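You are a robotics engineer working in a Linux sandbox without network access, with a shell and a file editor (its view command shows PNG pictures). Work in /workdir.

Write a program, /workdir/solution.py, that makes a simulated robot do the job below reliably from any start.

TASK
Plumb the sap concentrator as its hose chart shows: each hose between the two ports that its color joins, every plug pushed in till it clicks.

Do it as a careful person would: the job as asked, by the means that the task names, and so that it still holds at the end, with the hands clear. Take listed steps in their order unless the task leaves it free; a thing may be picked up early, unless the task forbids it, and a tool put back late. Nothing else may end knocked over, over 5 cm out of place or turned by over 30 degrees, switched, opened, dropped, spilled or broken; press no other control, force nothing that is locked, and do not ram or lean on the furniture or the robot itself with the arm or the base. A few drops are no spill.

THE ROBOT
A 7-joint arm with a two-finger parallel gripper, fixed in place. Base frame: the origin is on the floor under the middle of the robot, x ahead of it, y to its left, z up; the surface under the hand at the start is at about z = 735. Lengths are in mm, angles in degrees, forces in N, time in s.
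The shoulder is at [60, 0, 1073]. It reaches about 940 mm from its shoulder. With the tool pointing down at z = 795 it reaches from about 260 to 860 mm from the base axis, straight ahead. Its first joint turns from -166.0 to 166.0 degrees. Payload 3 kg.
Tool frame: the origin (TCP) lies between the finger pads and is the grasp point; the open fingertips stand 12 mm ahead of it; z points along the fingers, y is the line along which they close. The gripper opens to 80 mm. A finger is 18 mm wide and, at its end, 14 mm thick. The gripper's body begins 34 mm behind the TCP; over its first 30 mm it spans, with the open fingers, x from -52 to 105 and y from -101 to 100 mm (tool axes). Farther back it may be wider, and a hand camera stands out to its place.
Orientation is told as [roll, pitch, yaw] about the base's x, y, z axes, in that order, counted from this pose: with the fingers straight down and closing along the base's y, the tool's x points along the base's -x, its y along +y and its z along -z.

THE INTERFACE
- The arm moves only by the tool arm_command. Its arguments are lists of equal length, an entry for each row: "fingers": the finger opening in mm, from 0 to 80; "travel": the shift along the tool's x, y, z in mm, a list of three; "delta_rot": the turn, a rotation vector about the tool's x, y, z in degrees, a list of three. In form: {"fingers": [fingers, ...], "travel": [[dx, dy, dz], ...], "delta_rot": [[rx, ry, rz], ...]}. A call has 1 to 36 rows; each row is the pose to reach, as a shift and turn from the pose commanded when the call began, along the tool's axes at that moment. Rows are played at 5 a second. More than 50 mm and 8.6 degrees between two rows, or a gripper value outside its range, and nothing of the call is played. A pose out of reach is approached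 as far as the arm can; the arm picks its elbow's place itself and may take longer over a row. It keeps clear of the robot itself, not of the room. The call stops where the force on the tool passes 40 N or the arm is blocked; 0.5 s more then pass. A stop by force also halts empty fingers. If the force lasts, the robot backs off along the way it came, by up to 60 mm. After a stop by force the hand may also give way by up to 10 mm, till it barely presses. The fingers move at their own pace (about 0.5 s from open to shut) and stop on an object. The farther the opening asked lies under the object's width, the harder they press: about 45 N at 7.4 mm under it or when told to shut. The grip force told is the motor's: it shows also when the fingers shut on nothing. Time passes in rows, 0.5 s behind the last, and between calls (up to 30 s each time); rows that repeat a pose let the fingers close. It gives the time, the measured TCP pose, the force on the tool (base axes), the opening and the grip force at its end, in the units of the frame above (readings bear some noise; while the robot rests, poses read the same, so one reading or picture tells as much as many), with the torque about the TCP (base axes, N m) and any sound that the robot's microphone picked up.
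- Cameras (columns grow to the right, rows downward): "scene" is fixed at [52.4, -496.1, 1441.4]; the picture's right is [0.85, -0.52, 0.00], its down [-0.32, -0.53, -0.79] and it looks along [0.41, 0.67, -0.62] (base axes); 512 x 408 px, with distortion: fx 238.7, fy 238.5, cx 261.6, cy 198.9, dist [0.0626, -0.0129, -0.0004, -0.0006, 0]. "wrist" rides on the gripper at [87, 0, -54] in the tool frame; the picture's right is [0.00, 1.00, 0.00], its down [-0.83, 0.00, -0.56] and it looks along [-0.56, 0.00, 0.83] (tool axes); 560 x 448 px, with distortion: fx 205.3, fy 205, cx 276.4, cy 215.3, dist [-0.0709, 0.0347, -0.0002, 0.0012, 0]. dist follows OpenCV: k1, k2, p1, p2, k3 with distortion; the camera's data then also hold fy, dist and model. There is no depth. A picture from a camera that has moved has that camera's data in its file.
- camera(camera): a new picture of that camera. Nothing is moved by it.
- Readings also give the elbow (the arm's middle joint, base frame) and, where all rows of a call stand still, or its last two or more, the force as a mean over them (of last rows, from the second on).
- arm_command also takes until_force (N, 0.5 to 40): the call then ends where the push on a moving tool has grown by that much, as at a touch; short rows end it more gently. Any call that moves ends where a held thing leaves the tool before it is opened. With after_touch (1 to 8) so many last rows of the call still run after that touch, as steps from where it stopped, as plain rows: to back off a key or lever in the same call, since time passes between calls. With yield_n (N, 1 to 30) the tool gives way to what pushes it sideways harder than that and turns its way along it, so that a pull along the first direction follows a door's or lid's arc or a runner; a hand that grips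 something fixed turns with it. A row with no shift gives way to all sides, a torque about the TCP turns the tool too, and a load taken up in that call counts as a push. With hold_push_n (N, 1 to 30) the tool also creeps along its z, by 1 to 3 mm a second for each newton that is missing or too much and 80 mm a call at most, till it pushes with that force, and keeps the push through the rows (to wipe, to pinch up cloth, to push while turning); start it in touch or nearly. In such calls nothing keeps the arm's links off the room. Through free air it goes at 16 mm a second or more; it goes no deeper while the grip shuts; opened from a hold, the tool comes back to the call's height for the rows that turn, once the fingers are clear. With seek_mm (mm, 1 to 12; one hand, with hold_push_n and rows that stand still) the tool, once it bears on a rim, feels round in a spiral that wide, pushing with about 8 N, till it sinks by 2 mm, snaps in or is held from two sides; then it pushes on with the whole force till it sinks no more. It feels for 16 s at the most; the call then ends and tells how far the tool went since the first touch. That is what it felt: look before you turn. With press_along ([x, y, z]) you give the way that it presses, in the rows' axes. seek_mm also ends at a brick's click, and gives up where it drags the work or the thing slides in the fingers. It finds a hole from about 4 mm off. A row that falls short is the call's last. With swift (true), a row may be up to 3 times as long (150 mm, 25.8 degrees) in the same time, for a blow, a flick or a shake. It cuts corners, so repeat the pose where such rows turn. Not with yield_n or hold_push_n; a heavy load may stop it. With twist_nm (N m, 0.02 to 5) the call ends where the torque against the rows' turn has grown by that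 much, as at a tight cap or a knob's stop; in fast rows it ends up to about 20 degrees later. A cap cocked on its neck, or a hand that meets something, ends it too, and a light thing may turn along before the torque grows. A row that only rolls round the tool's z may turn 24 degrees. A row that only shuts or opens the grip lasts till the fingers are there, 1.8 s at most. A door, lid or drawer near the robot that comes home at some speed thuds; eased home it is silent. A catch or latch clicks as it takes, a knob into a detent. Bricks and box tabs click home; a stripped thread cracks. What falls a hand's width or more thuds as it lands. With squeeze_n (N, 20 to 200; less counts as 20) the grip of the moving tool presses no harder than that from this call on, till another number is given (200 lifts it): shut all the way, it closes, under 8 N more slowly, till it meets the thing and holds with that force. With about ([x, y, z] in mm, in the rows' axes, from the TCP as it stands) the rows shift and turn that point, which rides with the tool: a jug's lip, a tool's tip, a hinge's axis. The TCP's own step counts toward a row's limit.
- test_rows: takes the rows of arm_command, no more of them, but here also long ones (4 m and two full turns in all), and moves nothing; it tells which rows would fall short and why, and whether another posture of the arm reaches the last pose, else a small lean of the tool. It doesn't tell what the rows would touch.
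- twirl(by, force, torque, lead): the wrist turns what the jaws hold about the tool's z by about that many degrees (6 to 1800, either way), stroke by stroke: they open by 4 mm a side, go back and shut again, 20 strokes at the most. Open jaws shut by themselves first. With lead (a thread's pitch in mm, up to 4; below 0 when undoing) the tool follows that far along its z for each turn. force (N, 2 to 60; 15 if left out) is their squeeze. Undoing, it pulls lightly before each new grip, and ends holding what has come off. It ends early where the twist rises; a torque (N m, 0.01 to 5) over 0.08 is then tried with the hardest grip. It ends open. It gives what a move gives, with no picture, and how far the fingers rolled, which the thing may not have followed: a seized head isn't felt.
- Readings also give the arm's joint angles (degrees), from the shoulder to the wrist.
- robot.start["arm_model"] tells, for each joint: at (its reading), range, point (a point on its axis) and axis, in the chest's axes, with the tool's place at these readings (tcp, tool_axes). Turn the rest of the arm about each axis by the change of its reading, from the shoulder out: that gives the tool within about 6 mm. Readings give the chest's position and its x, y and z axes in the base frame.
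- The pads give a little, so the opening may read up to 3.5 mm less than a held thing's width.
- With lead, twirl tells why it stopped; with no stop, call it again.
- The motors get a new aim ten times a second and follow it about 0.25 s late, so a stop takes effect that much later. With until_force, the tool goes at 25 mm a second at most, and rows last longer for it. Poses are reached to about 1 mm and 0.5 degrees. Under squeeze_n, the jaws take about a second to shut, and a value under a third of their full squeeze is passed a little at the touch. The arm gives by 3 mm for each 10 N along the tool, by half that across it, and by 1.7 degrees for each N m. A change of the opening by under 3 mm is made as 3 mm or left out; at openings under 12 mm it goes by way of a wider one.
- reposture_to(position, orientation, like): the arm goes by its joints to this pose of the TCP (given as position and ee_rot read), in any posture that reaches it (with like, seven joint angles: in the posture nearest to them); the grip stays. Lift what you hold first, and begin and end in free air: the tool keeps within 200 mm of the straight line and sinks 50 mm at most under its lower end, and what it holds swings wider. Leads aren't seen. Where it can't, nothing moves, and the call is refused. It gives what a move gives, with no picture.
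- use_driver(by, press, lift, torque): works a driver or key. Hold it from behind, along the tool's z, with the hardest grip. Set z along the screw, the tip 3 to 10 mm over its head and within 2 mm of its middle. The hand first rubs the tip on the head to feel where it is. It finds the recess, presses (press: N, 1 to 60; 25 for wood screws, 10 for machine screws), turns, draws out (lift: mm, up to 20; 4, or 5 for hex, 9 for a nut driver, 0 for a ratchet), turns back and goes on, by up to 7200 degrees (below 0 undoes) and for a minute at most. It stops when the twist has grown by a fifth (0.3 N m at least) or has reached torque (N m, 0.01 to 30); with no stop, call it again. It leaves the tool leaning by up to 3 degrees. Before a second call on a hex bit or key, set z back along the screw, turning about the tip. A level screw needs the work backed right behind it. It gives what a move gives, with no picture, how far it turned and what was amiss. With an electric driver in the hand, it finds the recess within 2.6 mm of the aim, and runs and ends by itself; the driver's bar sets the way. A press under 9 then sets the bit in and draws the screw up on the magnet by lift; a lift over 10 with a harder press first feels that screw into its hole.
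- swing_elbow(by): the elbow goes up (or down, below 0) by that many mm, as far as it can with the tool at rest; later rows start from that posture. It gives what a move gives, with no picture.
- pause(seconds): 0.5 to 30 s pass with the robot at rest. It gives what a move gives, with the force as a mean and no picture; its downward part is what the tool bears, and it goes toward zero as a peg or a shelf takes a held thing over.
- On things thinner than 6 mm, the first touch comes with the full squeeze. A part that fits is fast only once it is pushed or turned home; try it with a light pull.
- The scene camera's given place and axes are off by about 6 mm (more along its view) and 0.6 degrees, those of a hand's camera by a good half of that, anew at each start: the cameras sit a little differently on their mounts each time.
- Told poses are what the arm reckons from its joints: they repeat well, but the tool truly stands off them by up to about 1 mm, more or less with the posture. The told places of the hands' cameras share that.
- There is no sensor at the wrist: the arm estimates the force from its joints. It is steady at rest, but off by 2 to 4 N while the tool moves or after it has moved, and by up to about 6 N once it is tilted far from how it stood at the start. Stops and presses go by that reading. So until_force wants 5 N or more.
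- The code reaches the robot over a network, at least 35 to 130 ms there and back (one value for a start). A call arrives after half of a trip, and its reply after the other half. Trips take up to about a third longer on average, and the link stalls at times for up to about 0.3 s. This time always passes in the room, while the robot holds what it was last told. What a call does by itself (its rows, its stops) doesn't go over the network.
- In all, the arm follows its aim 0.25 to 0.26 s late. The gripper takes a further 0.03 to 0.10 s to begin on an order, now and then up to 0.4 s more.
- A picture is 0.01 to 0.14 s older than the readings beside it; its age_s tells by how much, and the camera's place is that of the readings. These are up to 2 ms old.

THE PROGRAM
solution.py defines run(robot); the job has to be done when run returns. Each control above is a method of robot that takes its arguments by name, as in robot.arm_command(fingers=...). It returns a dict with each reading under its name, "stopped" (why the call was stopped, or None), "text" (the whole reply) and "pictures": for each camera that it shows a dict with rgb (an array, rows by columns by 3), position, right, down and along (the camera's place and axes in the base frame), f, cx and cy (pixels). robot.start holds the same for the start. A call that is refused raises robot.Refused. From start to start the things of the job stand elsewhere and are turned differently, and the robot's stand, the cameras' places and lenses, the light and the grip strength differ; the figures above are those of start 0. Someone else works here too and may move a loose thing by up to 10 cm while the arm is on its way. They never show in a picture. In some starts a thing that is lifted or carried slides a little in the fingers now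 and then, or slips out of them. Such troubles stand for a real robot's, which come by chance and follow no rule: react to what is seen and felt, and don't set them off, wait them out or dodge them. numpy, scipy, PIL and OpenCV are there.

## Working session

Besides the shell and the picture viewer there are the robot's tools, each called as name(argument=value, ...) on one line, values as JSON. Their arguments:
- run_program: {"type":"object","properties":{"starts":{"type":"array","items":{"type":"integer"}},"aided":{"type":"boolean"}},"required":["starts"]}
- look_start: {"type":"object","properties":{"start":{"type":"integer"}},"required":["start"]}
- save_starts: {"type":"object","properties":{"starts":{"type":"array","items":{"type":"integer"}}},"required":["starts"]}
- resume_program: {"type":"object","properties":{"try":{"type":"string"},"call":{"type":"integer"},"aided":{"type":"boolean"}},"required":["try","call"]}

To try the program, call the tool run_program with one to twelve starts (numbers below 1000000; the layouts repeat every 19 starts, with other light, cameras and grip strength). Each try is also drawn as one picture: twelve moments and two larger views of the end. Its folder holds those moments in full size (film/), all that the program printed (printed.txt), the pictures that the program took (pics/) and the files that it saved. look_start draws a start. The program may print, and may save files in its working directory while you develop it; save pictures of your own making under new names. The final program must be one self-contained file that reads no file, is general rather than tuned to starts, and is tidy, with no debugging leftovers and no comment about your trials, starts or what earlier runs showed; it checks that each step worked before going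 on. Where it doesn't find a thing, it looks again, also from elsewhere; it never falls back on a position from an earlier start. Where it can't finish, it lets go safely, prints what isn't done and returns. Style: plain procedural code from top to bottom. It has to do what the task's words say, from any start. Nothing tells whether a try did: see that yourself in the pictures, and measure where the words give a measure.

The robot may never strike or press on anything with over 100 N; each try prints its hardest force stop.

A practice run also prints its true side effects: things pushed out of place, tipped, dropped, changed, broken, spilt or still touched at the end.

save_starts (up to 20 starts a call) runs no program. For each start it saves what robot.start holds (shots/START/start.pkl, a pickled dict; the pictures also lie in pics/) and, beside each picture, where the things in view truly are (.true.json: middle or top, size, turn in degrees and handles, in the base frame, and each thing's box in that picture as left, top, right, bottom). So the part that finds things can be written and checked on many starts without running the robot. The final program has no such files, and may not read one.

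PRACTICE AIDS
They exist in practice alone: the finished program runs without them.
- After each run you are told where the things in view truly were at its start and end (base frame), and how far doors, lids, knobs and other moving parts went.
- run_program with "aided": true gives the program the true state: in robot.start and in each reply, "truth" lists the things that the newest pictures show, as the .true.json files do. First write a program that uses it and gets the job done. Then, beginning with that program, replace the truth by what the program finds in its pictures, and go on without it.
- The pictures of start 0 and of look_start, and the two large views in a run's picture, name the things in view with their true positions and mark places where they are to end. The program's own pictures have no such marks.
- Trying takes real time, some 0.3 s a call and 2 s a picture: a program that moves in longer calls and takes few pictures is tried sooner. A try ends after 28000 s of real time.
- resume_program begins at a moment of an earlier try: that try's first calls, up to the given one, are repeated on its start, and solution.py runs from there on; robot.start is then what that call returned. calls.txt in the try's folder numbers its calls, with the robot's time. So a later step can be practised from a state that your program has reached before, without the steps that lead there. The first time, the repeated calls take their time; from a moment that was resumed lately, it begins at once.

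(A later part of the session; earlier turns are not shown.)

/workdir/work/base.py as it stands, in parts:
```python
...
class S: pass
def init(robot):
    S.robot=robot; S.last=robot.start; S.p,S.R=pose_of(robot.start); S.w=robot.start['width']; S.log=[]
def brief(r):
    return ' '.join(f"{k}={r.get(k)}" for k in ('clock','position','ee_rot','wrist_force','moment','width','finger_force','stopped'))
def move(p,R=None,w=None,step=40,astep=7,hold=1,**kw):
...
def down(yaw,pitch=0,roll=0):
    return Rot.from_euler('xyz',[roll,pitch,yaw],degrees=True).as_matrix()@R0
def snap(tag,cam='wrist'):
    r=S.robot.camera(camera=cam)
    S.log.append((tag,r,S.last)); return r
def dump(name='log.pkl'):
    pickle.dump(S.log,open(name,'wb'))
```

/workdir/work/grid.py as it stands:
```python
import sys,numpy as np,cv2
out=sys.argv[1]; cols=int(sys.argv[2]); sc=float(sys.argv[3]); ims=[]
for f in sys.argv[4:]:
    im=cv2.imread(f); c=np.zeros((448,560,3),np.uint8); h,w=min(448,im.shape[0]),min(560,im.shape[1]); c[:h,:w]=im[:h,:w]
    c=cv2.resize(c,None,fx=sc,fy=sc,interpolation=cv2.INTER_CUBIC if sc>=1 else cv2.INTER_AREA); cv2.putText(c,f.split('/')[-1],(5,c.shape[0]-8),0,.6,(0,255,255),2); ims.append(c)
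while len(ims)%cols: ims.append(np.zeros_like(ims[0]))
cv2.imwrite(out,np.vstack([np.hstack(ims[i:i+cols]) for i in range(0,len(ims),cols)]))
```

View /workdir/work/g.png

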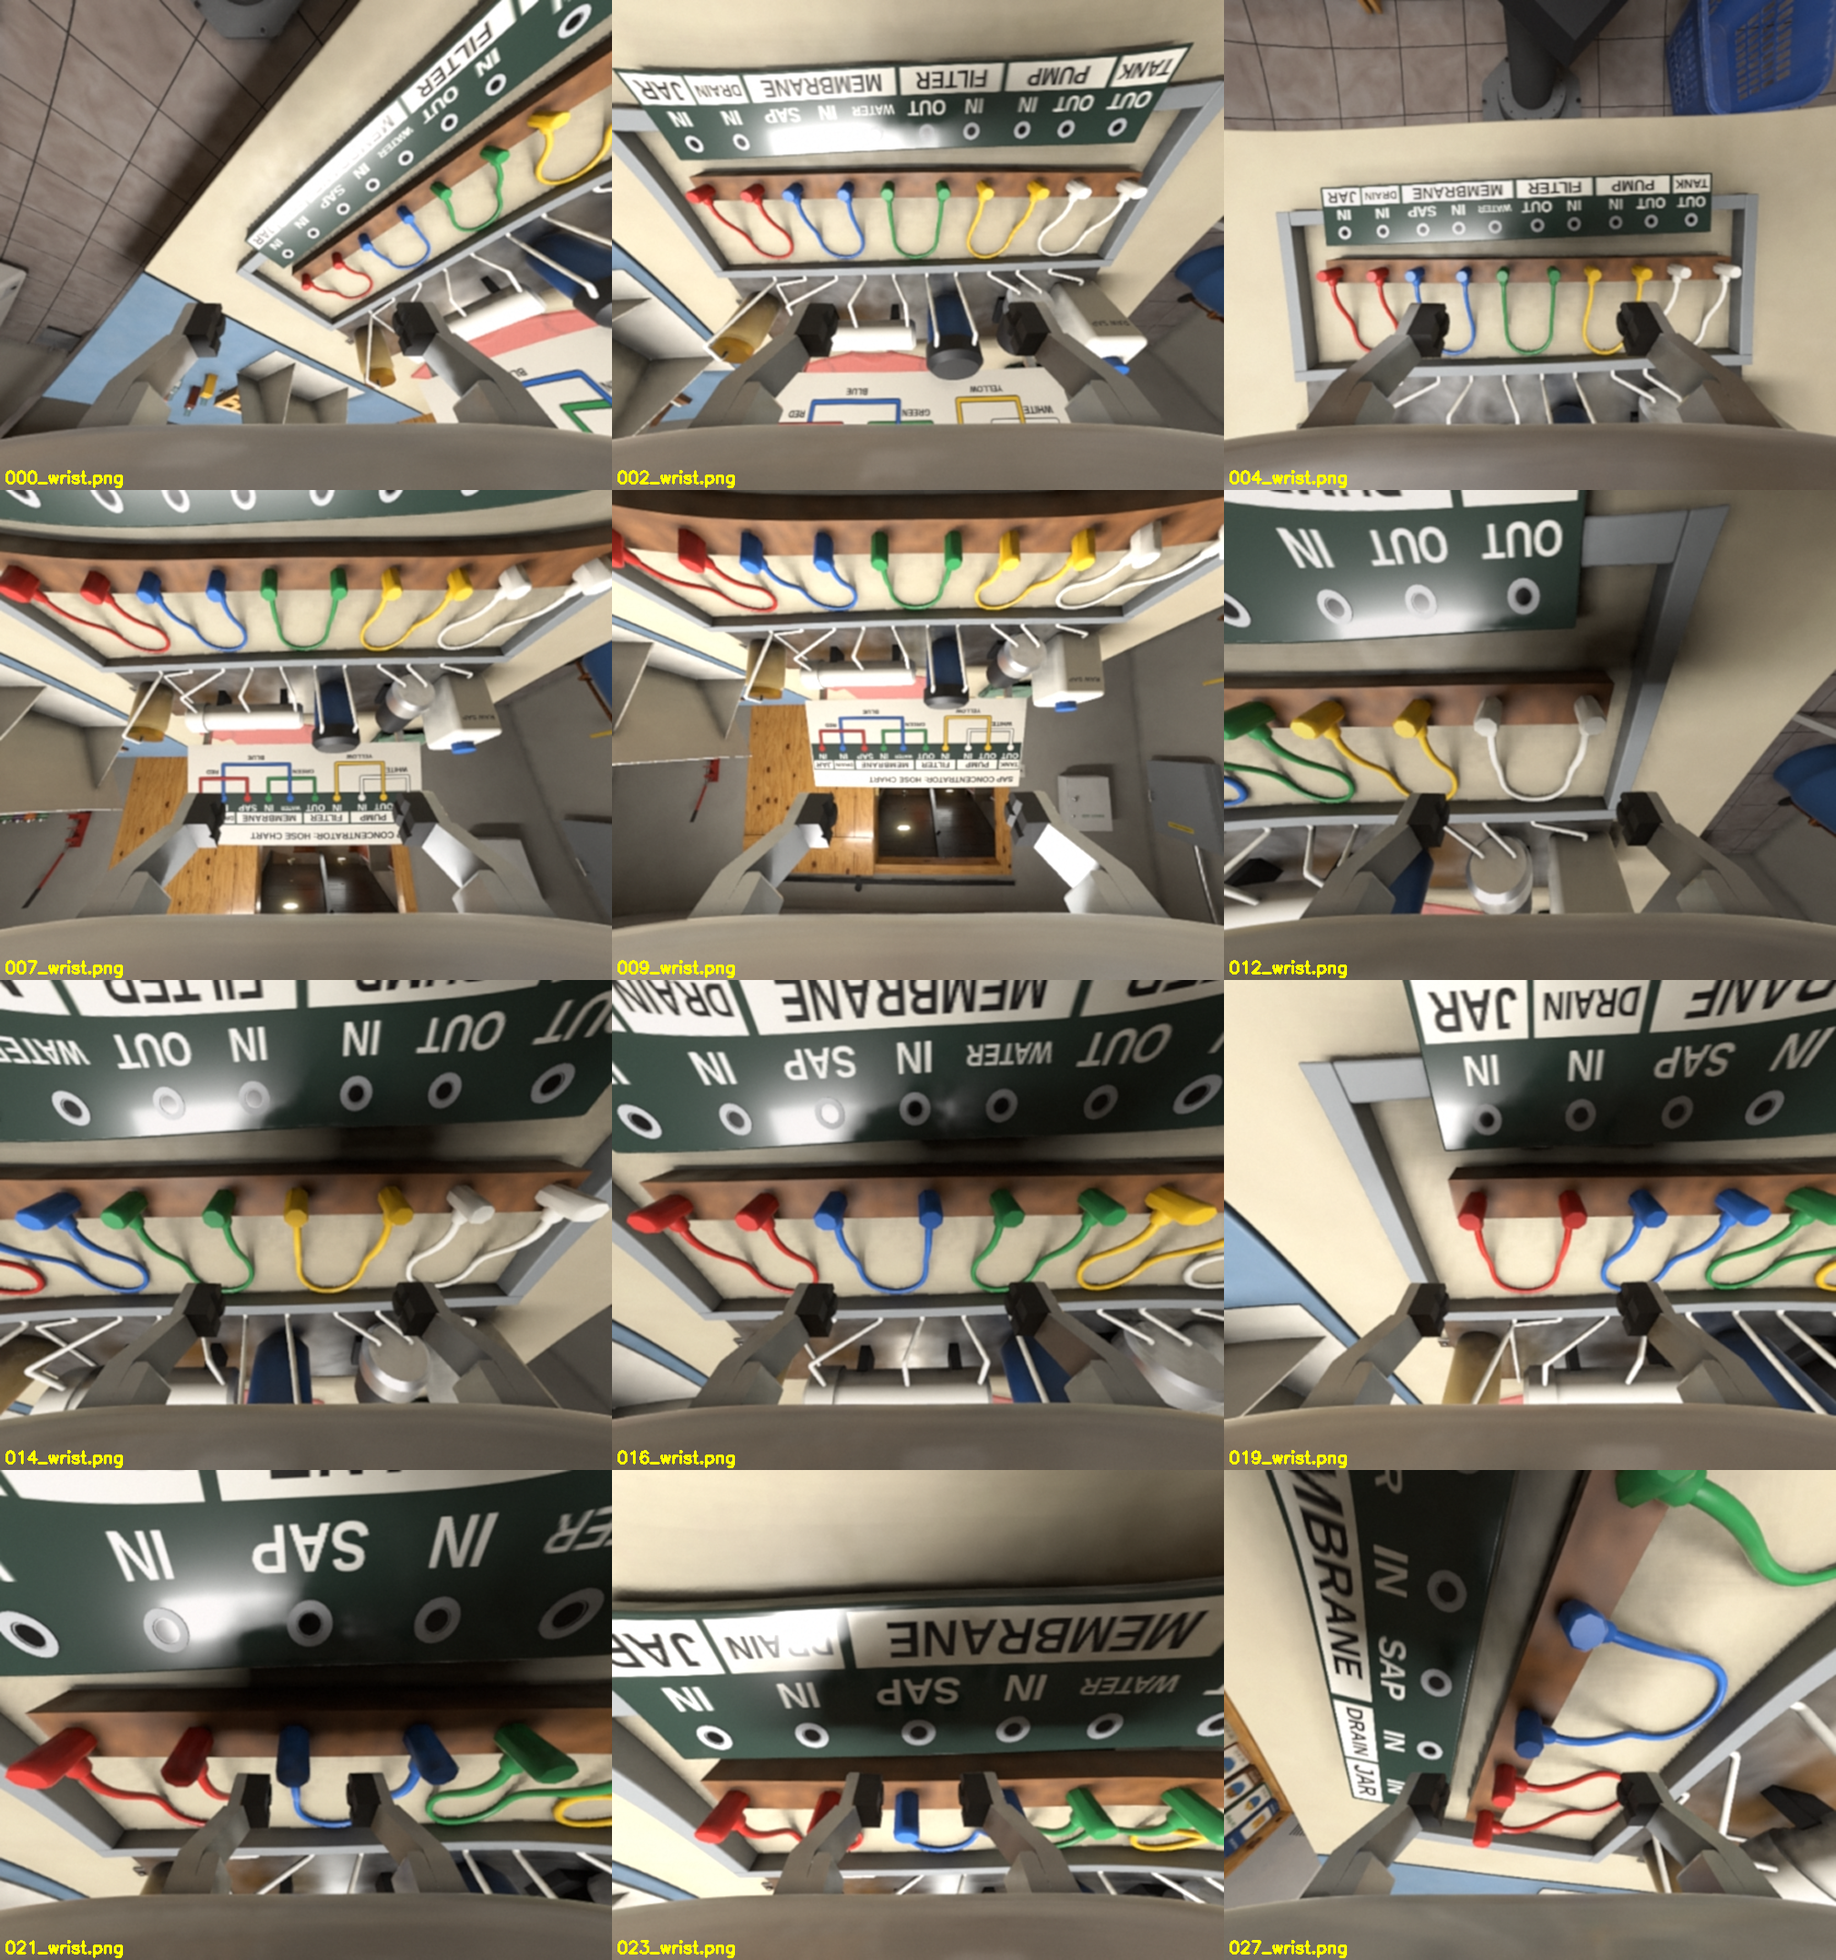

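```bash
cd /workdir; cat > work/geo.py <<'E'
import numpy as np, cv2, pickle, json, glob
def K(c): return np.array([[c['f'],0,c['cx']],[0,c['fy'],c['cy']],[0,0,1.]])
def axes(c): return np.array([c['right'],c['down'],c['along']],float)
def proj(c,P):
    P=np.asarray(P,float); q=(P-np.array(c['position']))@axes(c).T
    z=np.maximum(q[...,2],1e-6); x=q[...,0]/z; y=q[...,1]/z
    k1,k2,p1,p2,k3=c['dist']; r=x*x+y*y; g=1+r*(k1+r*(k2+r*k3))
    out=np.stack([c['f']*(x*g+2*p1*x*y+p2*(r+2*x*x))+c['cx'],c['fy']*(y*g+p1*(r+2*y*y)+2*p2*x*y)+c['cy']],-1)
    out[(q[...,2]<5)|(r>4)]=-1e4
    return out
def rays(c,px):
    px=np.asarray(px,float).reshape(-1,1,2)
    n=cv2.undistortPointsIter(px,K(c),np.array(c['dist'],float),None,None,(3,50,1e-9)).reshape(-1,2)
    d=np.c_[n,np.ones(len(n))]@axes(c); return d/np.linalg.norm(d,axis=1,keepdims=True)
def onz(c,px,z):
    d=rays(c,px); p=np.array(c['position']); return p+d*((z-p[2])/d[:,2])[:,None]
def tri(obs):
    A=np.zeros((3,3)); b=np.zeros(3)
    for c,px in obs:
        d=rays(c,px)[0]; M=np.eye(3)-np.outer(d,d); A+=M; b+=M@np.array(c['position'])
    X=np.linalg.solve(A,b); return X,[np.round(proj(c,X)-px,1) for c,px in obs]
def ortho(c,o,u,v,ur,vr,s=1.):
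    U,V=np.meshgrid(np.arange(ur[0],ur[1],s),np.arange(vr[1],vr[0],-s))
    m=proj(c,o+U[...,None]*u+V[...,None]*v).astype(np.float32)
    return cv2.remap(c['rgb'],m[...,0],m[...,1],cv2.INTER_CUBIC)
def load(f):
    c=json.load(open(f.replace('.png','.json'))); c['rgb']=cv2.imread(f)[...,::-1].copy(); return c
def save(f,im): cv2.imwrite(f,np.ascontiguousarray(im[...,::-1]))
E
cat > work/a1.py <<'E'
import sys; sys.path.insert(0,'work')
from geo import *
L=pickle.load(open('runs/003_start0/log.pkl','rb'))
C={t:r['pictures'].get('wrist') for t,r,_ in L}
a=np.radians(-47); u=np.array([np.cos(a),np.sin(a),0]); v=np.array([-u[1],u[0],0]); z=np.array([0,0,1.]); c=np.array([466,401,0.])
# height of panel by NCC
ref=['top30','low-100','low100','close2']
for h in range(750,785,2):
    ims=[ortho(C[t],c+h*z,u,v,(-50,200),(-130,-50),1).astype(float).mean(2) for t in ('top30','low100','top')]
    ims=[i-cv2.GaussianBlur(i,(0,0),5) for i in ims]
    print(h,np.corrcoef(ims[0].ravel(),ims[1].ravel())[0,1].round(3),np.corrcoef(ims[0].ravel(),ims[2].ravel())[0,1].round(3))
im=ortho(C['top30'],c+765*z,u,v,(-400,400),(-220,260),.5); save('work/g.png',im)
print(L[0][1]['truth'].keys() if isinstance(L[0][1]['truth'],dict) else [t['name'] for t in L[1][1]['truth']])
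print(set(t['name'] for _,r,_ in L for t in (r['truth']['things'] if isinstance(r['truth'],dict) else r['truth'])))
E
python3 work/a1.py
```

```text
750 0.239 0.649
752 0.236 0.708
754 0.252 0.758
756 0.296 0.801
758 0.378 0.833
760 0.462 0.853
762 0.527 0.861
764 0.525 0.855
766 0.479 0.836
768 0.411 0.805
770 0.35 0.762
772 0.313 0.708
774 0.278 0.646
776 0.266 0.577
778 0.237 0.501
780 0.24 0.419
782 0.222 0.333
784 0.214 0.25
['white hose', 'white hose plug', 'white hose plug', 'yellow hose', 'yellow hose plug', 'yellow hose plug', 'green hose', 'green hose plug', 'green hose plug', 'blue hose', 'blue hose plug', 'blue hose plug', 'red hose', 'red hose plug', 'red hose plug', 'hose rest']
{'white hose', 'red hose plug', 'hose rest', 'red hose', 'yellow hose plug', 'green hose', 'white hose plug', 'green hose plug', 'blue hose plug', 'blue hose', 'yellow hose'}
```

View /workdir/work/g.png

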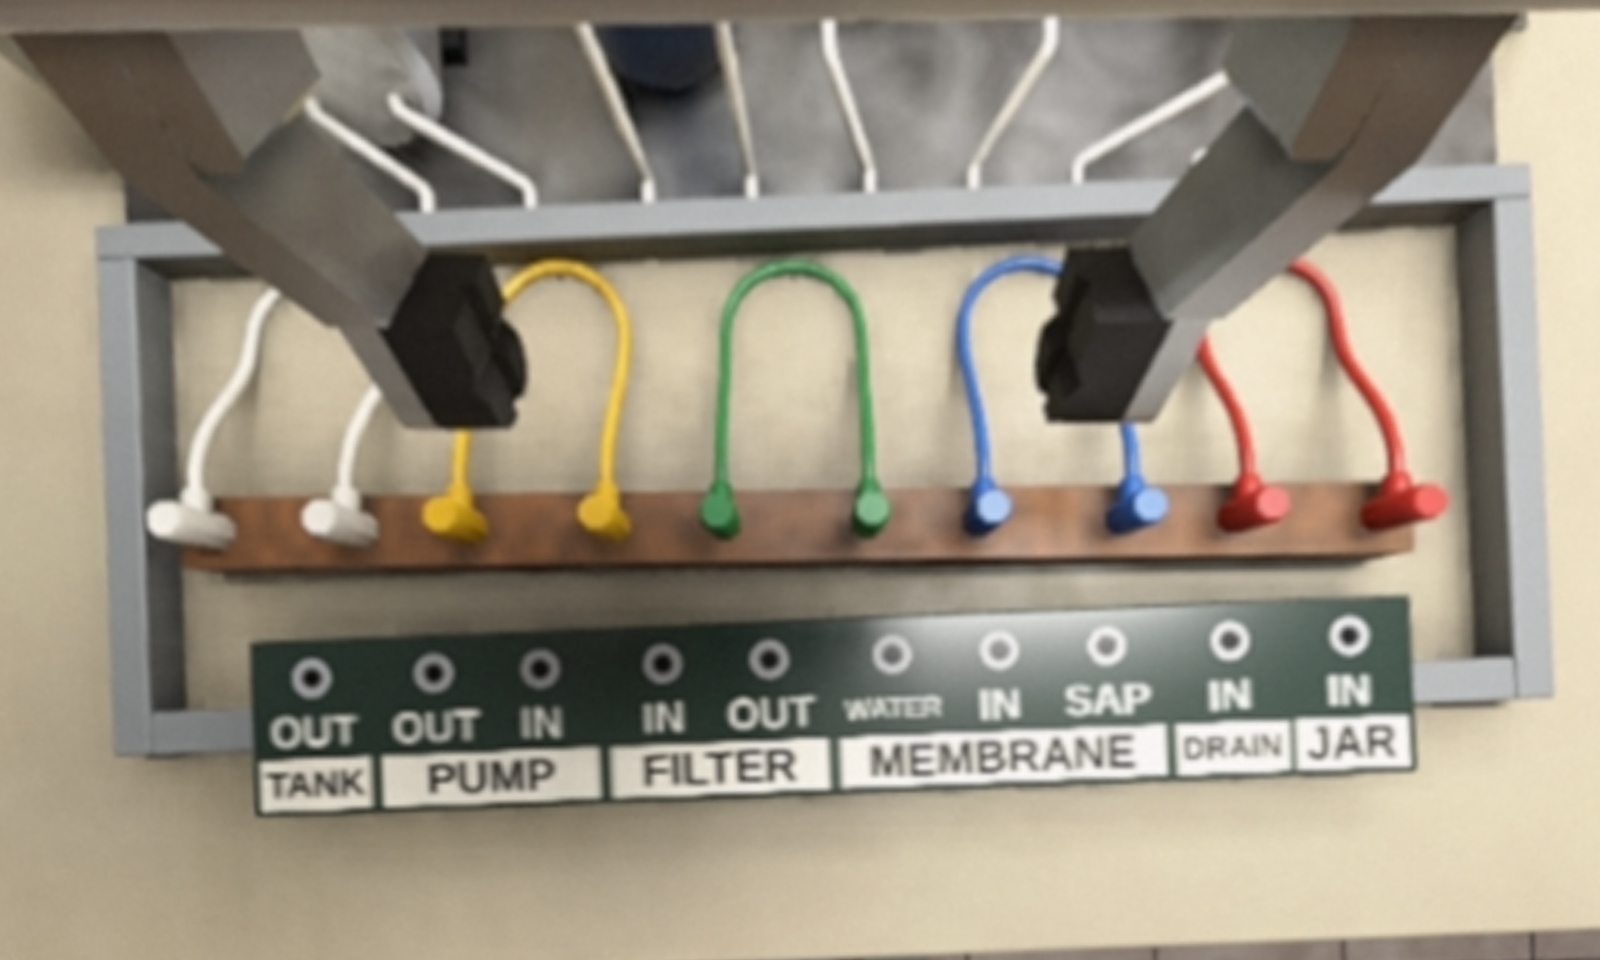

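```bash
cd /workdir; cat > work/a2.py <<'E'
import sys; sys.path.insert(0,'work')
from geo import *
from scipy.optimize import least_squares
from scipy.spatial.transform import Rotation as Rot
L=pickle.load(open('runs/003_start0/log.pkl','rb'))
C={t:r['pictures'].get('wrist') for t,r,_ in L if t!='sc'}
a=np.radians(-47); u=np.array([np.cos(a),np.sin(a),0]); v=np.array([-u[1],u[0],0]); z=np.array([0,0,1.]); c=np.array([466,401,0.])
px=np.array([[311,678],[433,673],[540,668],[662,664],[769,659],[892,654],[999,650],[1106,645],[1229,640],[1349,636]])
P=np.array([c+(-400+x/2)*u+(260-y/2)*v+763*z for x,y in px])
yy,xx=np.mgrid[-26:27,-26:27]*.5; rr=np.hypot(xx,yy)
T=cv2.GaussianBlur(((rr>4.8)&(rr<10)).astype(np.float32),(0,0),1.2)
obs=[]
for t,cam in C.items():
    for i,p in enumerate(P):
        q=proj(cam,p)
        if not(20<q[0]<540 and 20<q[1]<270): continue
        im=ortho(cam,p,u,v,(-20,20.1),(-20.1,20),.5).astype(np.float32).mean(2)
        m=cv2.matchTemplate(im,T,cv2.TM_CCOEFF_NORMED); j,k=np.unravel_index(m.argmax(),m.shape)
        if m.max()<.75 or min(j,k)==0 or max(j,k)==m.shape[0]-1: continue
        dk=(m[j,k-1]-m[j,k+1])/(2*(m[j,k-1]+m[j,k+1]-2*m[j,k])); dj=(m[j-1,k]-m[j+1,k])/(2*(m[j-1,k]+m[j+1,k]-2*m[j,k]))
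        X=p+((k+dk+26)*.5-20)*u+(20-(j+dj+26)*.5)*v
        obs.append((t,i,proj(cam,X),m.max()))
print(len(obs),np.round([o[3] for o in obs],2))
def fix(cam,x):
    d=dict(cam); A=axes(cam); d['position']=np.array(cam['position'])+x[:3]@A
    B=Rot.from_rotvec(x[3:6],degrees=True).as_matrix()@A; d['right'],d['down'],d['along']=B; return d
def res(x):
    cs={t:fix(cam,x) for t,cam in C.items()}; Q=x[6:].reshape(-1,3)
    return np.r_[np.concatenate([proj(cs[t],Q[i])-q for t,i,q,_ in obs]),x[:3]/3*.3,x[3:6]/.35*.3]
r=least_squares(res,np.r_[np.zeros(6),P.ravel()],loss='soft_l1',f_scale=.5)
np.set_printoptions(precision=2,suppress=True,linewidth=150)
print(r.x[:6],np.std(r.fun)); Q=r.x[6:].reshape(-1,3); print(Q,np.linalg.norm(np.diff(Q,axis=0),axis=1))
for t in C: print(t,np.array([r.fun[2*k:2*k+2] for k,o in enumerate(obs) if o[0]==t]).reshape(-1,2).T)
pickle.dump((r.x[:6],Q),open('work/cal0.pkl','wb'))
E
python3 work/a2.py
```

```text
38 [0.98 0.97 0.97 0.93 0.95 0.97 0.97 0.97 0.97 0.97 0.97 0.82 0.77 0.83
 0.95 0.97 0.91 0.96 0.95 0.94 0.95 0.95 0.95 0.89 0.79 0.91 0.95 0.95
 0.96 0.93 0.92 0.93 0.89 0.9  0.97 0.97 0.91 0.98]
[-3.71 -0.3  -0.6   0.28 -0.29 -0.3 ] 0.16742619742444476
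[[242.33 528.82 762.64]
 [286.11 484.96 762.39]
 [324.37 446.77 762.2 ]
 [368.59 402.84 762.81]
 [406.92 364.48 763.12]
 [450.41 321.12 762.64]
 [488.72 282.81 762.9 ]
 [526.93 244.69 763.02]
 [570.81 200.98 762.69]
 [614.3  158.3  761.62]] [61.97 54.06 62.33 54.23 61.41 54.18 53.97 61.94 60.94]
top [[-0.11 -0.06 -0.09 -0.13 -0.08  0.07]
 [ 0.12 -0.03 -0.08  0.06  0.05  0.33]]
top30 [[ 0.2   0.18  0.15  0.15 -0.    0.46  0.13  0.07  0.1   0.05]
 [ 0.   -0.09 -0.02  0.06  0.03 -0.01 -0.08 -0.09 -0.03  0.3 ]]
chart []
chart2 []
low-250 [[-0.  ]
 [-0.34]]
low-100 [[-0.   -0.04 -0.02 -0.18]
 [ 0.2   0.03  0.04 -0.2 ]]
low100 [[-0.    0.    0.33 -0.05 -0.14  0.29]
 [-0.06 -0.01 -0.   -0.1  -0.43  0.03]]
low250 [[-0.16 -0.01 -0.11]
 [-0.11  0.04  0.11]]
close [[-0.15  0.11 -0.53]
 [ 0.13  0.23 -0.1 ]]
close2 [[ 0.21  0.28]
 [ 0.15 -0.11]]
side [[-0.09 -0.02  0.15]
 [-0.01  0.02 -0.01]]
```

```bash
cd /workdir; cat > work/e2.py <<'E'
Q=np.array([[242.33,528.82,762.64],[286.11,484.96,762.39],[324.37,446.77,762.2],[368.59,402.84,762.81],[406.92,364.48,763.12],[450.41,321.12,762.64],[488.72,282.81,762.9],[526.93,244.69,763.02],[570.81,200.98,762.69],[614.3,158.3,761.62]])
def extra(r):
    return [l for l in r['text'].split('\n') if not l.startswith(('clock','position','ee_rot','wrist_force','moment','width','finger_f','joint','elbow','chest'))]
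def run(robot):
    init(robot)
    T=robot.start['truth']
    rest=[t for t in T if t['name']=='hose rest'][0]
    a=np.radians(rest['yaw']); u=np.array([np.cos(a),np.sin(a),0]); v=np.array([-u[1],u[0],0]); z=np.array([0,0,1.])
    yaw=rest['yaw']+90
    pl=[np.array(t['centre'])-4.5*v for t in T if t['name']=='green hose plug']
    for p,k in zip(pl,(4,6)):
        g=np.r_[p[:2],782]
        move(g+60*z,down(yaw),w=34)
        r=move(g,step=15); print('at',brief(r)); snap('at')
        r=move(g,w=0,hold=4); print('grip',brief(r)); snap('grip')
        for h in (5,10,20,40):
            r=move(g+h*z,hold=2); print('lift',h,brief(r),extra(r))
        snap('lifted')
        t=np.r_[Q[k,:2],782+1.7]
        r=move(t+38*z,step=20,hold=2); print('over',brief(r)); snap('over')
        r=move(t+24*z,step=20,hold=2); print('over',brief(r)); snap('over2')
        for h in (20,17,14,11,8,6,4,2,0,-2,-4,-6,-8):
            r=move(t+h*z,hold=2); print(h,brief(r),extra(r))
            if r['stopped'] or r['wrist_force'][2]>30: break
        snap('in')
        print([x for x in S.log[-1][1]['truth'] if x['name']=='green hose plug'])
        r=move(t+3*z,hold=2); print('pull',brief(r),extra(r))
        r=move(t,hold=2)
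        r=move(t,w=34,hold=3)
        r=move(t+60*z); snap('done')
        print([x for x in S.log[-1][1]['truth'] if x['name']=='green hose plug'])
    dump()
E
cat work/base.py work/e2.py > solution.py
```

```text
(no output)
```

run_program(starts=[0], aided=true)

```text
start 0: the program ran to its end; ended at 71 s after 66 calls; force stops 0; side effects: none; picture: runs/004_start0/film.png
truly, at the start (base frame, mm): white hose middle [353.0, 646.0, 751.0]; white hose plug middle [268.0, 616.0, 766.0], turned -46.0 degrees; white hose plug middle [318.0, 564.0, 766.0], turned -48.0 degrees; yellow hose middle [441.0, 554.0, 751.0]; yellow hose plug middle [357.0, 523.0, 766.0], turned -46.0 degrees; yellow hose plug middle [406.0, 471.0, 766.0], turned -47.0 degrees; green hose middle [529.0, 461.0, 751.0]; green hose plug middle [445.0, 430.0, 766.0], turned -47.0 degrees; green hose plug middle [494.0, 378.0, 766.0], turned -47.0 degrees; blue hose middle [617.0, 368.0, 751.0]; blue hose plug middle [533.0, 337.0, 766.0], turned -47.0 degrees; blue hose plug middle [582.0, 285.0, 766.0], turned -47.0 degrees; red hose middle [705.0, 275.0, 751.0]; red hose plug middle [620.0, 244.0, 766.0], turned -47.0 degrees; red hose plug middle [670.0, 192.0, 766.0], turned -47.0 degrees; hose rest middle [466.0, 401.0, 748.0], turned -47.0 degrees
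truly, at the end (base frame, mm): white hose middle [353.0, 646.0, 751.0]; white hose plug middle [268.0, 616.0, 766.0], turned -45.0 degrees; white hose plug middle [318.0, 563.0, 766.0], turned -48.0 degrees; yellow hose middle [441.0, 554.0, 751.0]; yellow hose plug middle [357.0, 523.0, 766.0], turned -46.0 degrees; yellow hose plug middle [406.0, 471.0, 766.0], turned -47.0 degrees; green hose middle [505.0, 392.0, 770.0]; green hose plug middle [410.0, 368.0, 767.0], turned -47.0 degrees; green hose plug middle [491.0, 287.0, 770.0], turned -30.0 degrees; blue hose middle [617.0, 367.0, 751.0]; blue hose plug middle [533.0, 337.0, 766.0], turned -46.0 degrees; blue hose plug middle [582.0, 285.0, 766.0], turned -47.0 degrees; red hose middle [705.0, 274.0, 751.0]; red hose plug middle [620.0, 244.0, 766.0], turned -46.0 degrees; red hose plug middle [670.0, 192.0, 766.0], turned -47.0 degrees; hose rest middle [466.0, 400.0, 748.0], turned -47.0 degrees
17.9 finger_force=45.1 stopped=None ['mean force: [-0.97, -3.56, 7.01]']
6 clock=56.5 position=[488.8, 282.6, 792.1] ee_rot=[0.0, 0.0, 43.1] wrist_force=[-0.9, -2.0, 5.3] moment=[0.06, 0.09, -0.03] width=17.9 finger_force=44.4 stopped=None ['mean force: [-1.26, -2.28, 7.0]']
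4 clock=57.7 position=[488.9, 282.5, 790.2] ee_rot=[0.0, -0.1, 43.1] wrist_force=[-0.9, -2.5, 6.9] moment=[0.15, 0.1, -0.06] width=17.9 finger_force=45.3 stopped=None ['mean force: [-0.88, -2.82, 7.57]']
2 clock=58.9 position=[488.7, 282.8, 788.9] ee_rot=[0.1, 0.0, 43.1] wrist_force=[-0.4, -4.0, 7.8] moment=[0.26, 0.25, -0.02] width=17.9 finger_force=44.9 stopped=None ['mean force: [-0.55, -3.84, 8.06]']
0 clock=60.1 position=[488.8, 282.7, 788.3] ee_rot=[0.1, 0.0, 43.1] wrist_force=[-1.8, -4.5, 11.5] moment=[0.21, 0.28, 0.0] width=17.9 finger_force=45.0 stopped=None ['mean force: [-1.89, -4.48, 11.5]']
-2 clock=61.3 position=[488.9, 282.7, 787.9] ee_rot=[0.1, 0.0, 43.1] wrist_force=[-3.4, -5.1, 15.1] moment=[0.18, 0.27, 0.0] width=17.9 finger_force=45.0 stopped=None ['mean force: [-3.35, -4.93, 15.03]']
-4 clock=62.5 position=[489.0, 283.0, 787.5] ee_rot=[0.1, 0.0, 43.1] wrist_force=[-4.0, -6.2, 19.2] moment=[0.23, 0.31, -0.02] width=17.9 finger_force=45.0 stopped=None ['mean force: [-4.0, -6.09, 19.28]']
-6 clock=63.8 position=[489.3, 283.0, 786.0] ee_rot=[0.1, 0.0, 43.1] wrist_force=[-4.4, -6.6, 20.9] moment=[0.23, 0.33, -0.01] width=17.9 finger_force=45.1 stopped=None ['mean force: [-4.46, -6.38, 21.13]']
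-8 clock=65.0 position=[489.4, 283.0, 785.9] ee_rot=[0.0, -0.1, 43.1] wrist_force=[-6.3, -7.4, 25.7] moment=[0.2, 0.32, -0.02] width=17.9 finger_force=44.4 stopped=None ['mean force: [-6.25, -7.45, 25.77]']
[{'name': 'green hose plug', 'centre': [410.0, 368.0, 767.0], 'size': [17.0, 26.0, 50.0], 'yaw': -47.0, 'tilt': 0, 'foot_top_z': [742.0, 792.0]}, {'name': 'green hose plug', 'centre': [491.0, 287.0, 770.0], 'size': [17.0, 26.0, 50.0], 'yaw': -30.0, 'tilt': 1, 'foot_top_z': [745.0, 796.0]}]
pull clock=66.3 position=[489.2, 282.9, 785.9] ee_rot=[0.0, -0.4, 43.1] wrist_force=[5.4, -0.8, -2.4] moment=[0.39, 0.02, 0.0] width=17.9 finger_force=45.1 stopped=None ['mean force: [4.72, -1.15, -0.67]']
[{'name': 'green hose plug', 'centre': [410.0, 368.0, 767.0], 'size': [17.0, 26.0, 50.0], 'yaw': -47.0, 'tilt': 0, 'foot_top_z': [742.0, 792.0]}, {'name': 'green hose plug', 'centre': [491.0, 287.0, 770.0], 'size': [17.0, 26.0, 50.0], 'yaw': -30.0, 'tilt': 1, 'foot_top_z': [745.0, 796.0]}]
```

```bash
cd /workdir; sed -e 's/clock=[0-9.]* //; s/position=//; s/ee_rot=//; s/wrist_force=\[[^]]*\]//; s/moment=/M/; s/finger_force/ff/; s/stopped=None//' runs/004_start0/printed.txt | cut -c1-230 | head -42; python3 work/grid.py work/g.png 4 .85 $(ls runs/004_start0/pics/*wrist.png | grep -v 000_)
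```

```text
at [441.6, 426.9, 782.2] [0.1, -0.2, 43.0]  M[0.21, -0.05, -0.02] width=33.9 ff=0.1 
grip [441.6, 426.8, 782.2] [0.1, -0.2, 43.0]  M[0.26, -0.01, -0.03] width=16.6 ff=45.1 
lift 5 [441.7, 426.8, 786.7] [0.1, -0.2, 43.0]  M[0.14, 0.11, -0.02] width=16.6 ff=45.1  ['mean force: [0.89, -1.08, -0.81]']
lift 10 [441.7, 426.8, 792.3] [0.1, -0.2, 43.0]  M[0.14, -0.01, 0.09] width=16.6 ff=45.2  ['mean force: [-0.73, -0.61, -0.69]']
lift 20 [441.4, 426.9, 801.7] [0.2, -0.2, 43.0]  M[0.16, 0.11, 0.05] width=16.6 ff=44.9  ['mean force: [1.24, -1.14, -1.78]']
lift 40 [441.9, 427.2, 822.7] [0.0, 0.1, 43.0]  M[0.19, 0.12, 0.02] width=16.6 ff=44.7  ['mean force: [1.66, -1.68, -0.64]']
over [406.6, 364.4, 821.7] [0.0, 0.1, 43.1]  M[0.2, -0.24, -0.09] width=16.6 ff=45.1 
over [406.7, 364.5, 808.0] [0.0, 0.1, 43.1]  M[0.26, 0.04, 0.08] width=16.6 ff=45.2 
20 [406.8, 364.7, 803.5] [0.0, 0.0, 43.1]  M[0.18, -0.07, 0.03] width=16.6 ff=44.9  ['mean force: [-0.54, -0.63, 0.94]']
17 [406.8, 364.8, 800.7] [0.0, 0.0, 43.1]  M[0.21, -0.02, 0.04] width=16.6 ff=44.5  ['mean force: [1.13, -1.27, 0.41]']
14 [406.8, 364.6, 797.6] [0.0, 0.0, 43.1]  M[0.21, -0.09, 0.07] width=16.6 ff=45.0  ['mean force: [-0.19, -0.91, -0.56]']
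11 [407.0, 364.6, 795.4] [0.0, 0.1, 43.0]  M[0.1, 0.02, 0.1] width=16.6 ff=44.8  ['mean force: [0.16, -0.96, 1.46]']
8 [406.6, 364.8, 793.9] [0.0, 0.1, 43.0]  M[0.07, -0.01, 0.04] width=16.6 ff=44.6  ['mean force: [-0.77, -1.67, 5.3]']
6 [406.9, 364.8, 791.4] [0.0, 0.1, 43.0]  M[0.23, -0.01, -0.03] width=16.6 ff=45.2  ['mean force: [-1.91, -2.89, 5.04]']
4 [407.1, 364.8, 790.3] [0.0, 0.1, 43.0]  M[0.23, -0.09, 0.0] width=16.6 ff=45.7  ['mean force: [-2.96, -3.32, 5.53]']
2 [406.8, 364.7, 788.3] [0.0, 0.1, 43.0]  M[0.38, -0.02, 0.02] width=16.6 ff=44.9  ['mean force: [-2.35, -5.48, 6.87]']
0 [406.8, 364.8, 788.0] [0.0, 0.1, 43.0]  M[0.28, 0.01, -0.01] width=16.6 ff=45.1  ['mean force: [-3.0, -5.71, 9.74]']
-2 [407.1, 364.8, 787.3] [0.0, 0.1, 43.1]  M[0.28, 0.1, -0.01] width=16.6 ff=45.2  ['mean force: [-2.9, -6.81, 12.82]']
-4 [407.0, 364.9, 786.9] [0.0, 0.0, 43.1]  M[0.33, 0.13, 0.0] width=16.6 ff=44.6  ['mean force: [-3.16, -7.65, 15.88]']
-6 [407.2, 365.0, 784.3] [0.0, 0.0, 43.1]  M[0.14, 0.03, 0.06] width=16.6 ff=44.4  ['mean force: [-3.66, -6.31, 16.44]']
-8 [407.0, 365.1, 782.8] [0.0, -0.1, 43.1]  M[0.06, 0.14, 0.05] width=16.6 ff=44.9  ['mean force: [-2.68, -5.35, 15.88]', 'heard: snap']
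[{'name': 'green hose plug', 'centre': [410.0, 368.0, 767.0], 'size': [17.0, 26.0, 50.0], 'yaw': -47.0, 'tilt': 1, 'foot_top_z': [742.0, 792.0]}, {'name': 'green hose plug', 'centre': [493.0, 378.0, 767.0], 'size': [17.0, 26.0, 50
pull [406.9, 364.9, 782.8] [0.1, -0.3, 43.1]  M[0.2, -0.12, -0.01] width=16.6 ff=45.6  ['mean force: [4.56, 3.68, -9.59]']
[{'name': 'green hose plug', 'centre': [410.0, 368.0, 767.0], 'size': [17.0, 26.0, 50.0], 'yaw': -47.0, 'tilt': 1, 'foot_top_z': [742.0, 792.0]}, {'name': 'green hose plug', 'centre': [493.0, 378.0, 767.0], 'size': [17.0, 26.0, 50
at [490.8, 374.9, 781.5] [0.0, -0.1, 43.1]  M[0.31, 0.17, 0.0] width=33.5 ff=0.1 
grip [490.8, 374.8, 781.6] [0.0, -0.1, 43.1]  M[0.3, 0.15, 0.0] width=17.9 ff=45.3 
lift 5 [490.7, 374.5, 786.7] [0.0, 0.0, 43.0]  M[0.22, -0.1, 0.04] width=17.9 ff=45.3  ['mean force: [-0.35, -1.48, -1.27]']
lift 10 [490.8, 374.7, 791.7] [0.0, -0.1, 43.0]  M[0.43, 0.06, -0.01] width=17.9 ff=45.2  ['mean force: [1.31, -3.35, -0.54]']
lift 20 [490.5, 374.4, 801.8] [0.0, 0.0, 43.0]  M[0.3, 0.2, -0.09] width=17.9 ff=44.7  ['mean force: [1.48, -1.83, 0.29]']
lift 40 [490.7, 375.1, 821.9] [0.0, 0.0, 43.1]  M[0.26, -0.04, -0.06] width=17.9 ff=44.7  ['mean force: [0.22, -1.97, -1.05]']
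over [488.4, 283.0, 822.1] [0.0, 0.0, 43.1]  M[0.32, 0.15, -0.01] width=17.9 ff=45.5 
over [488.3, 283.2, 807.9] [0.0, -0.1, 43.1]  M[0.28, 0.01, 0.01] width=17.9 ff=45.3 
20 [488.6, 283.1, 803.8] [0.0, -0.1, 43.1]  M[0.23, 0.03, -0.03] width=17.9 ff=45.2  ['mean force: [0.62, -1.63, 0.08]']
17 [488.6, 283.3, 801.1] [0.0, -0.1, 43.1]  M[0.09, 0.25, -0.01] width=17.9 ff=45.3  ['mean force: [1.64, -0.56, 2.0]']
14 [488.6, 282.9, 797.5] [0.0, 0.0, 43.1]  M[0.14, 0.1, -0.09] width=17.9 ff=45.1  ['mean force: [0.54, -1.64, 0.17]']
11 [488.7, 282.8, 795.8] [0.0, 0.0, 43.1]  M[0.18, 0.15, -0.06] width=17.9 ff=44.9  ['mean force: [1.06, -2.75, 2.38]']
8 [488.9, 282.7, 794.6] [0.0, 0.0, 43.1]  M[0.13, 0.09, -0.03] width=17.9 ff=45.1  ['mean force: [-0.97, -3.56, 7.01]']
6 [488.8, 282.6, 792.1] [0.0, 0.0, 43.1]  M[0.06, 0.09, -0.03] width=17.9 ff=44.4  ['mean force: [-1.26, -2.28, 7.0]']
4 [488.9, 282.5, 790.2] [0.0, -0.1, 43.1]  M[0.15, 0.1, -0.06] width=17.9 ff=45.3  ['mean force: [-0.88, -2.82, 7.57]']
2 [488.7, 282.8, 788.9] [0.1, 0.0, 43.1]  M[0.26, 0.25, -0.02] width=17.9 ff=44.9  ['mean force: [-0.55, -3.84, 8.06]']
0 [488.8, 282.7, 788.3] [0.1, 0.0, 43.1]  M[0.21, 0.28, 0.0] width=17.9 ff=45.0  ['mean force: [-1.89, -4.48, 11.5]']
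-2 [488.9, 282.7, 787.9] [0.1, 0.0, 43.1]  M[0.18, 0.27, 0.0] width=17.9 ff=45.0  ['mean force: [-3.35, -4.93, 15.03]']
```

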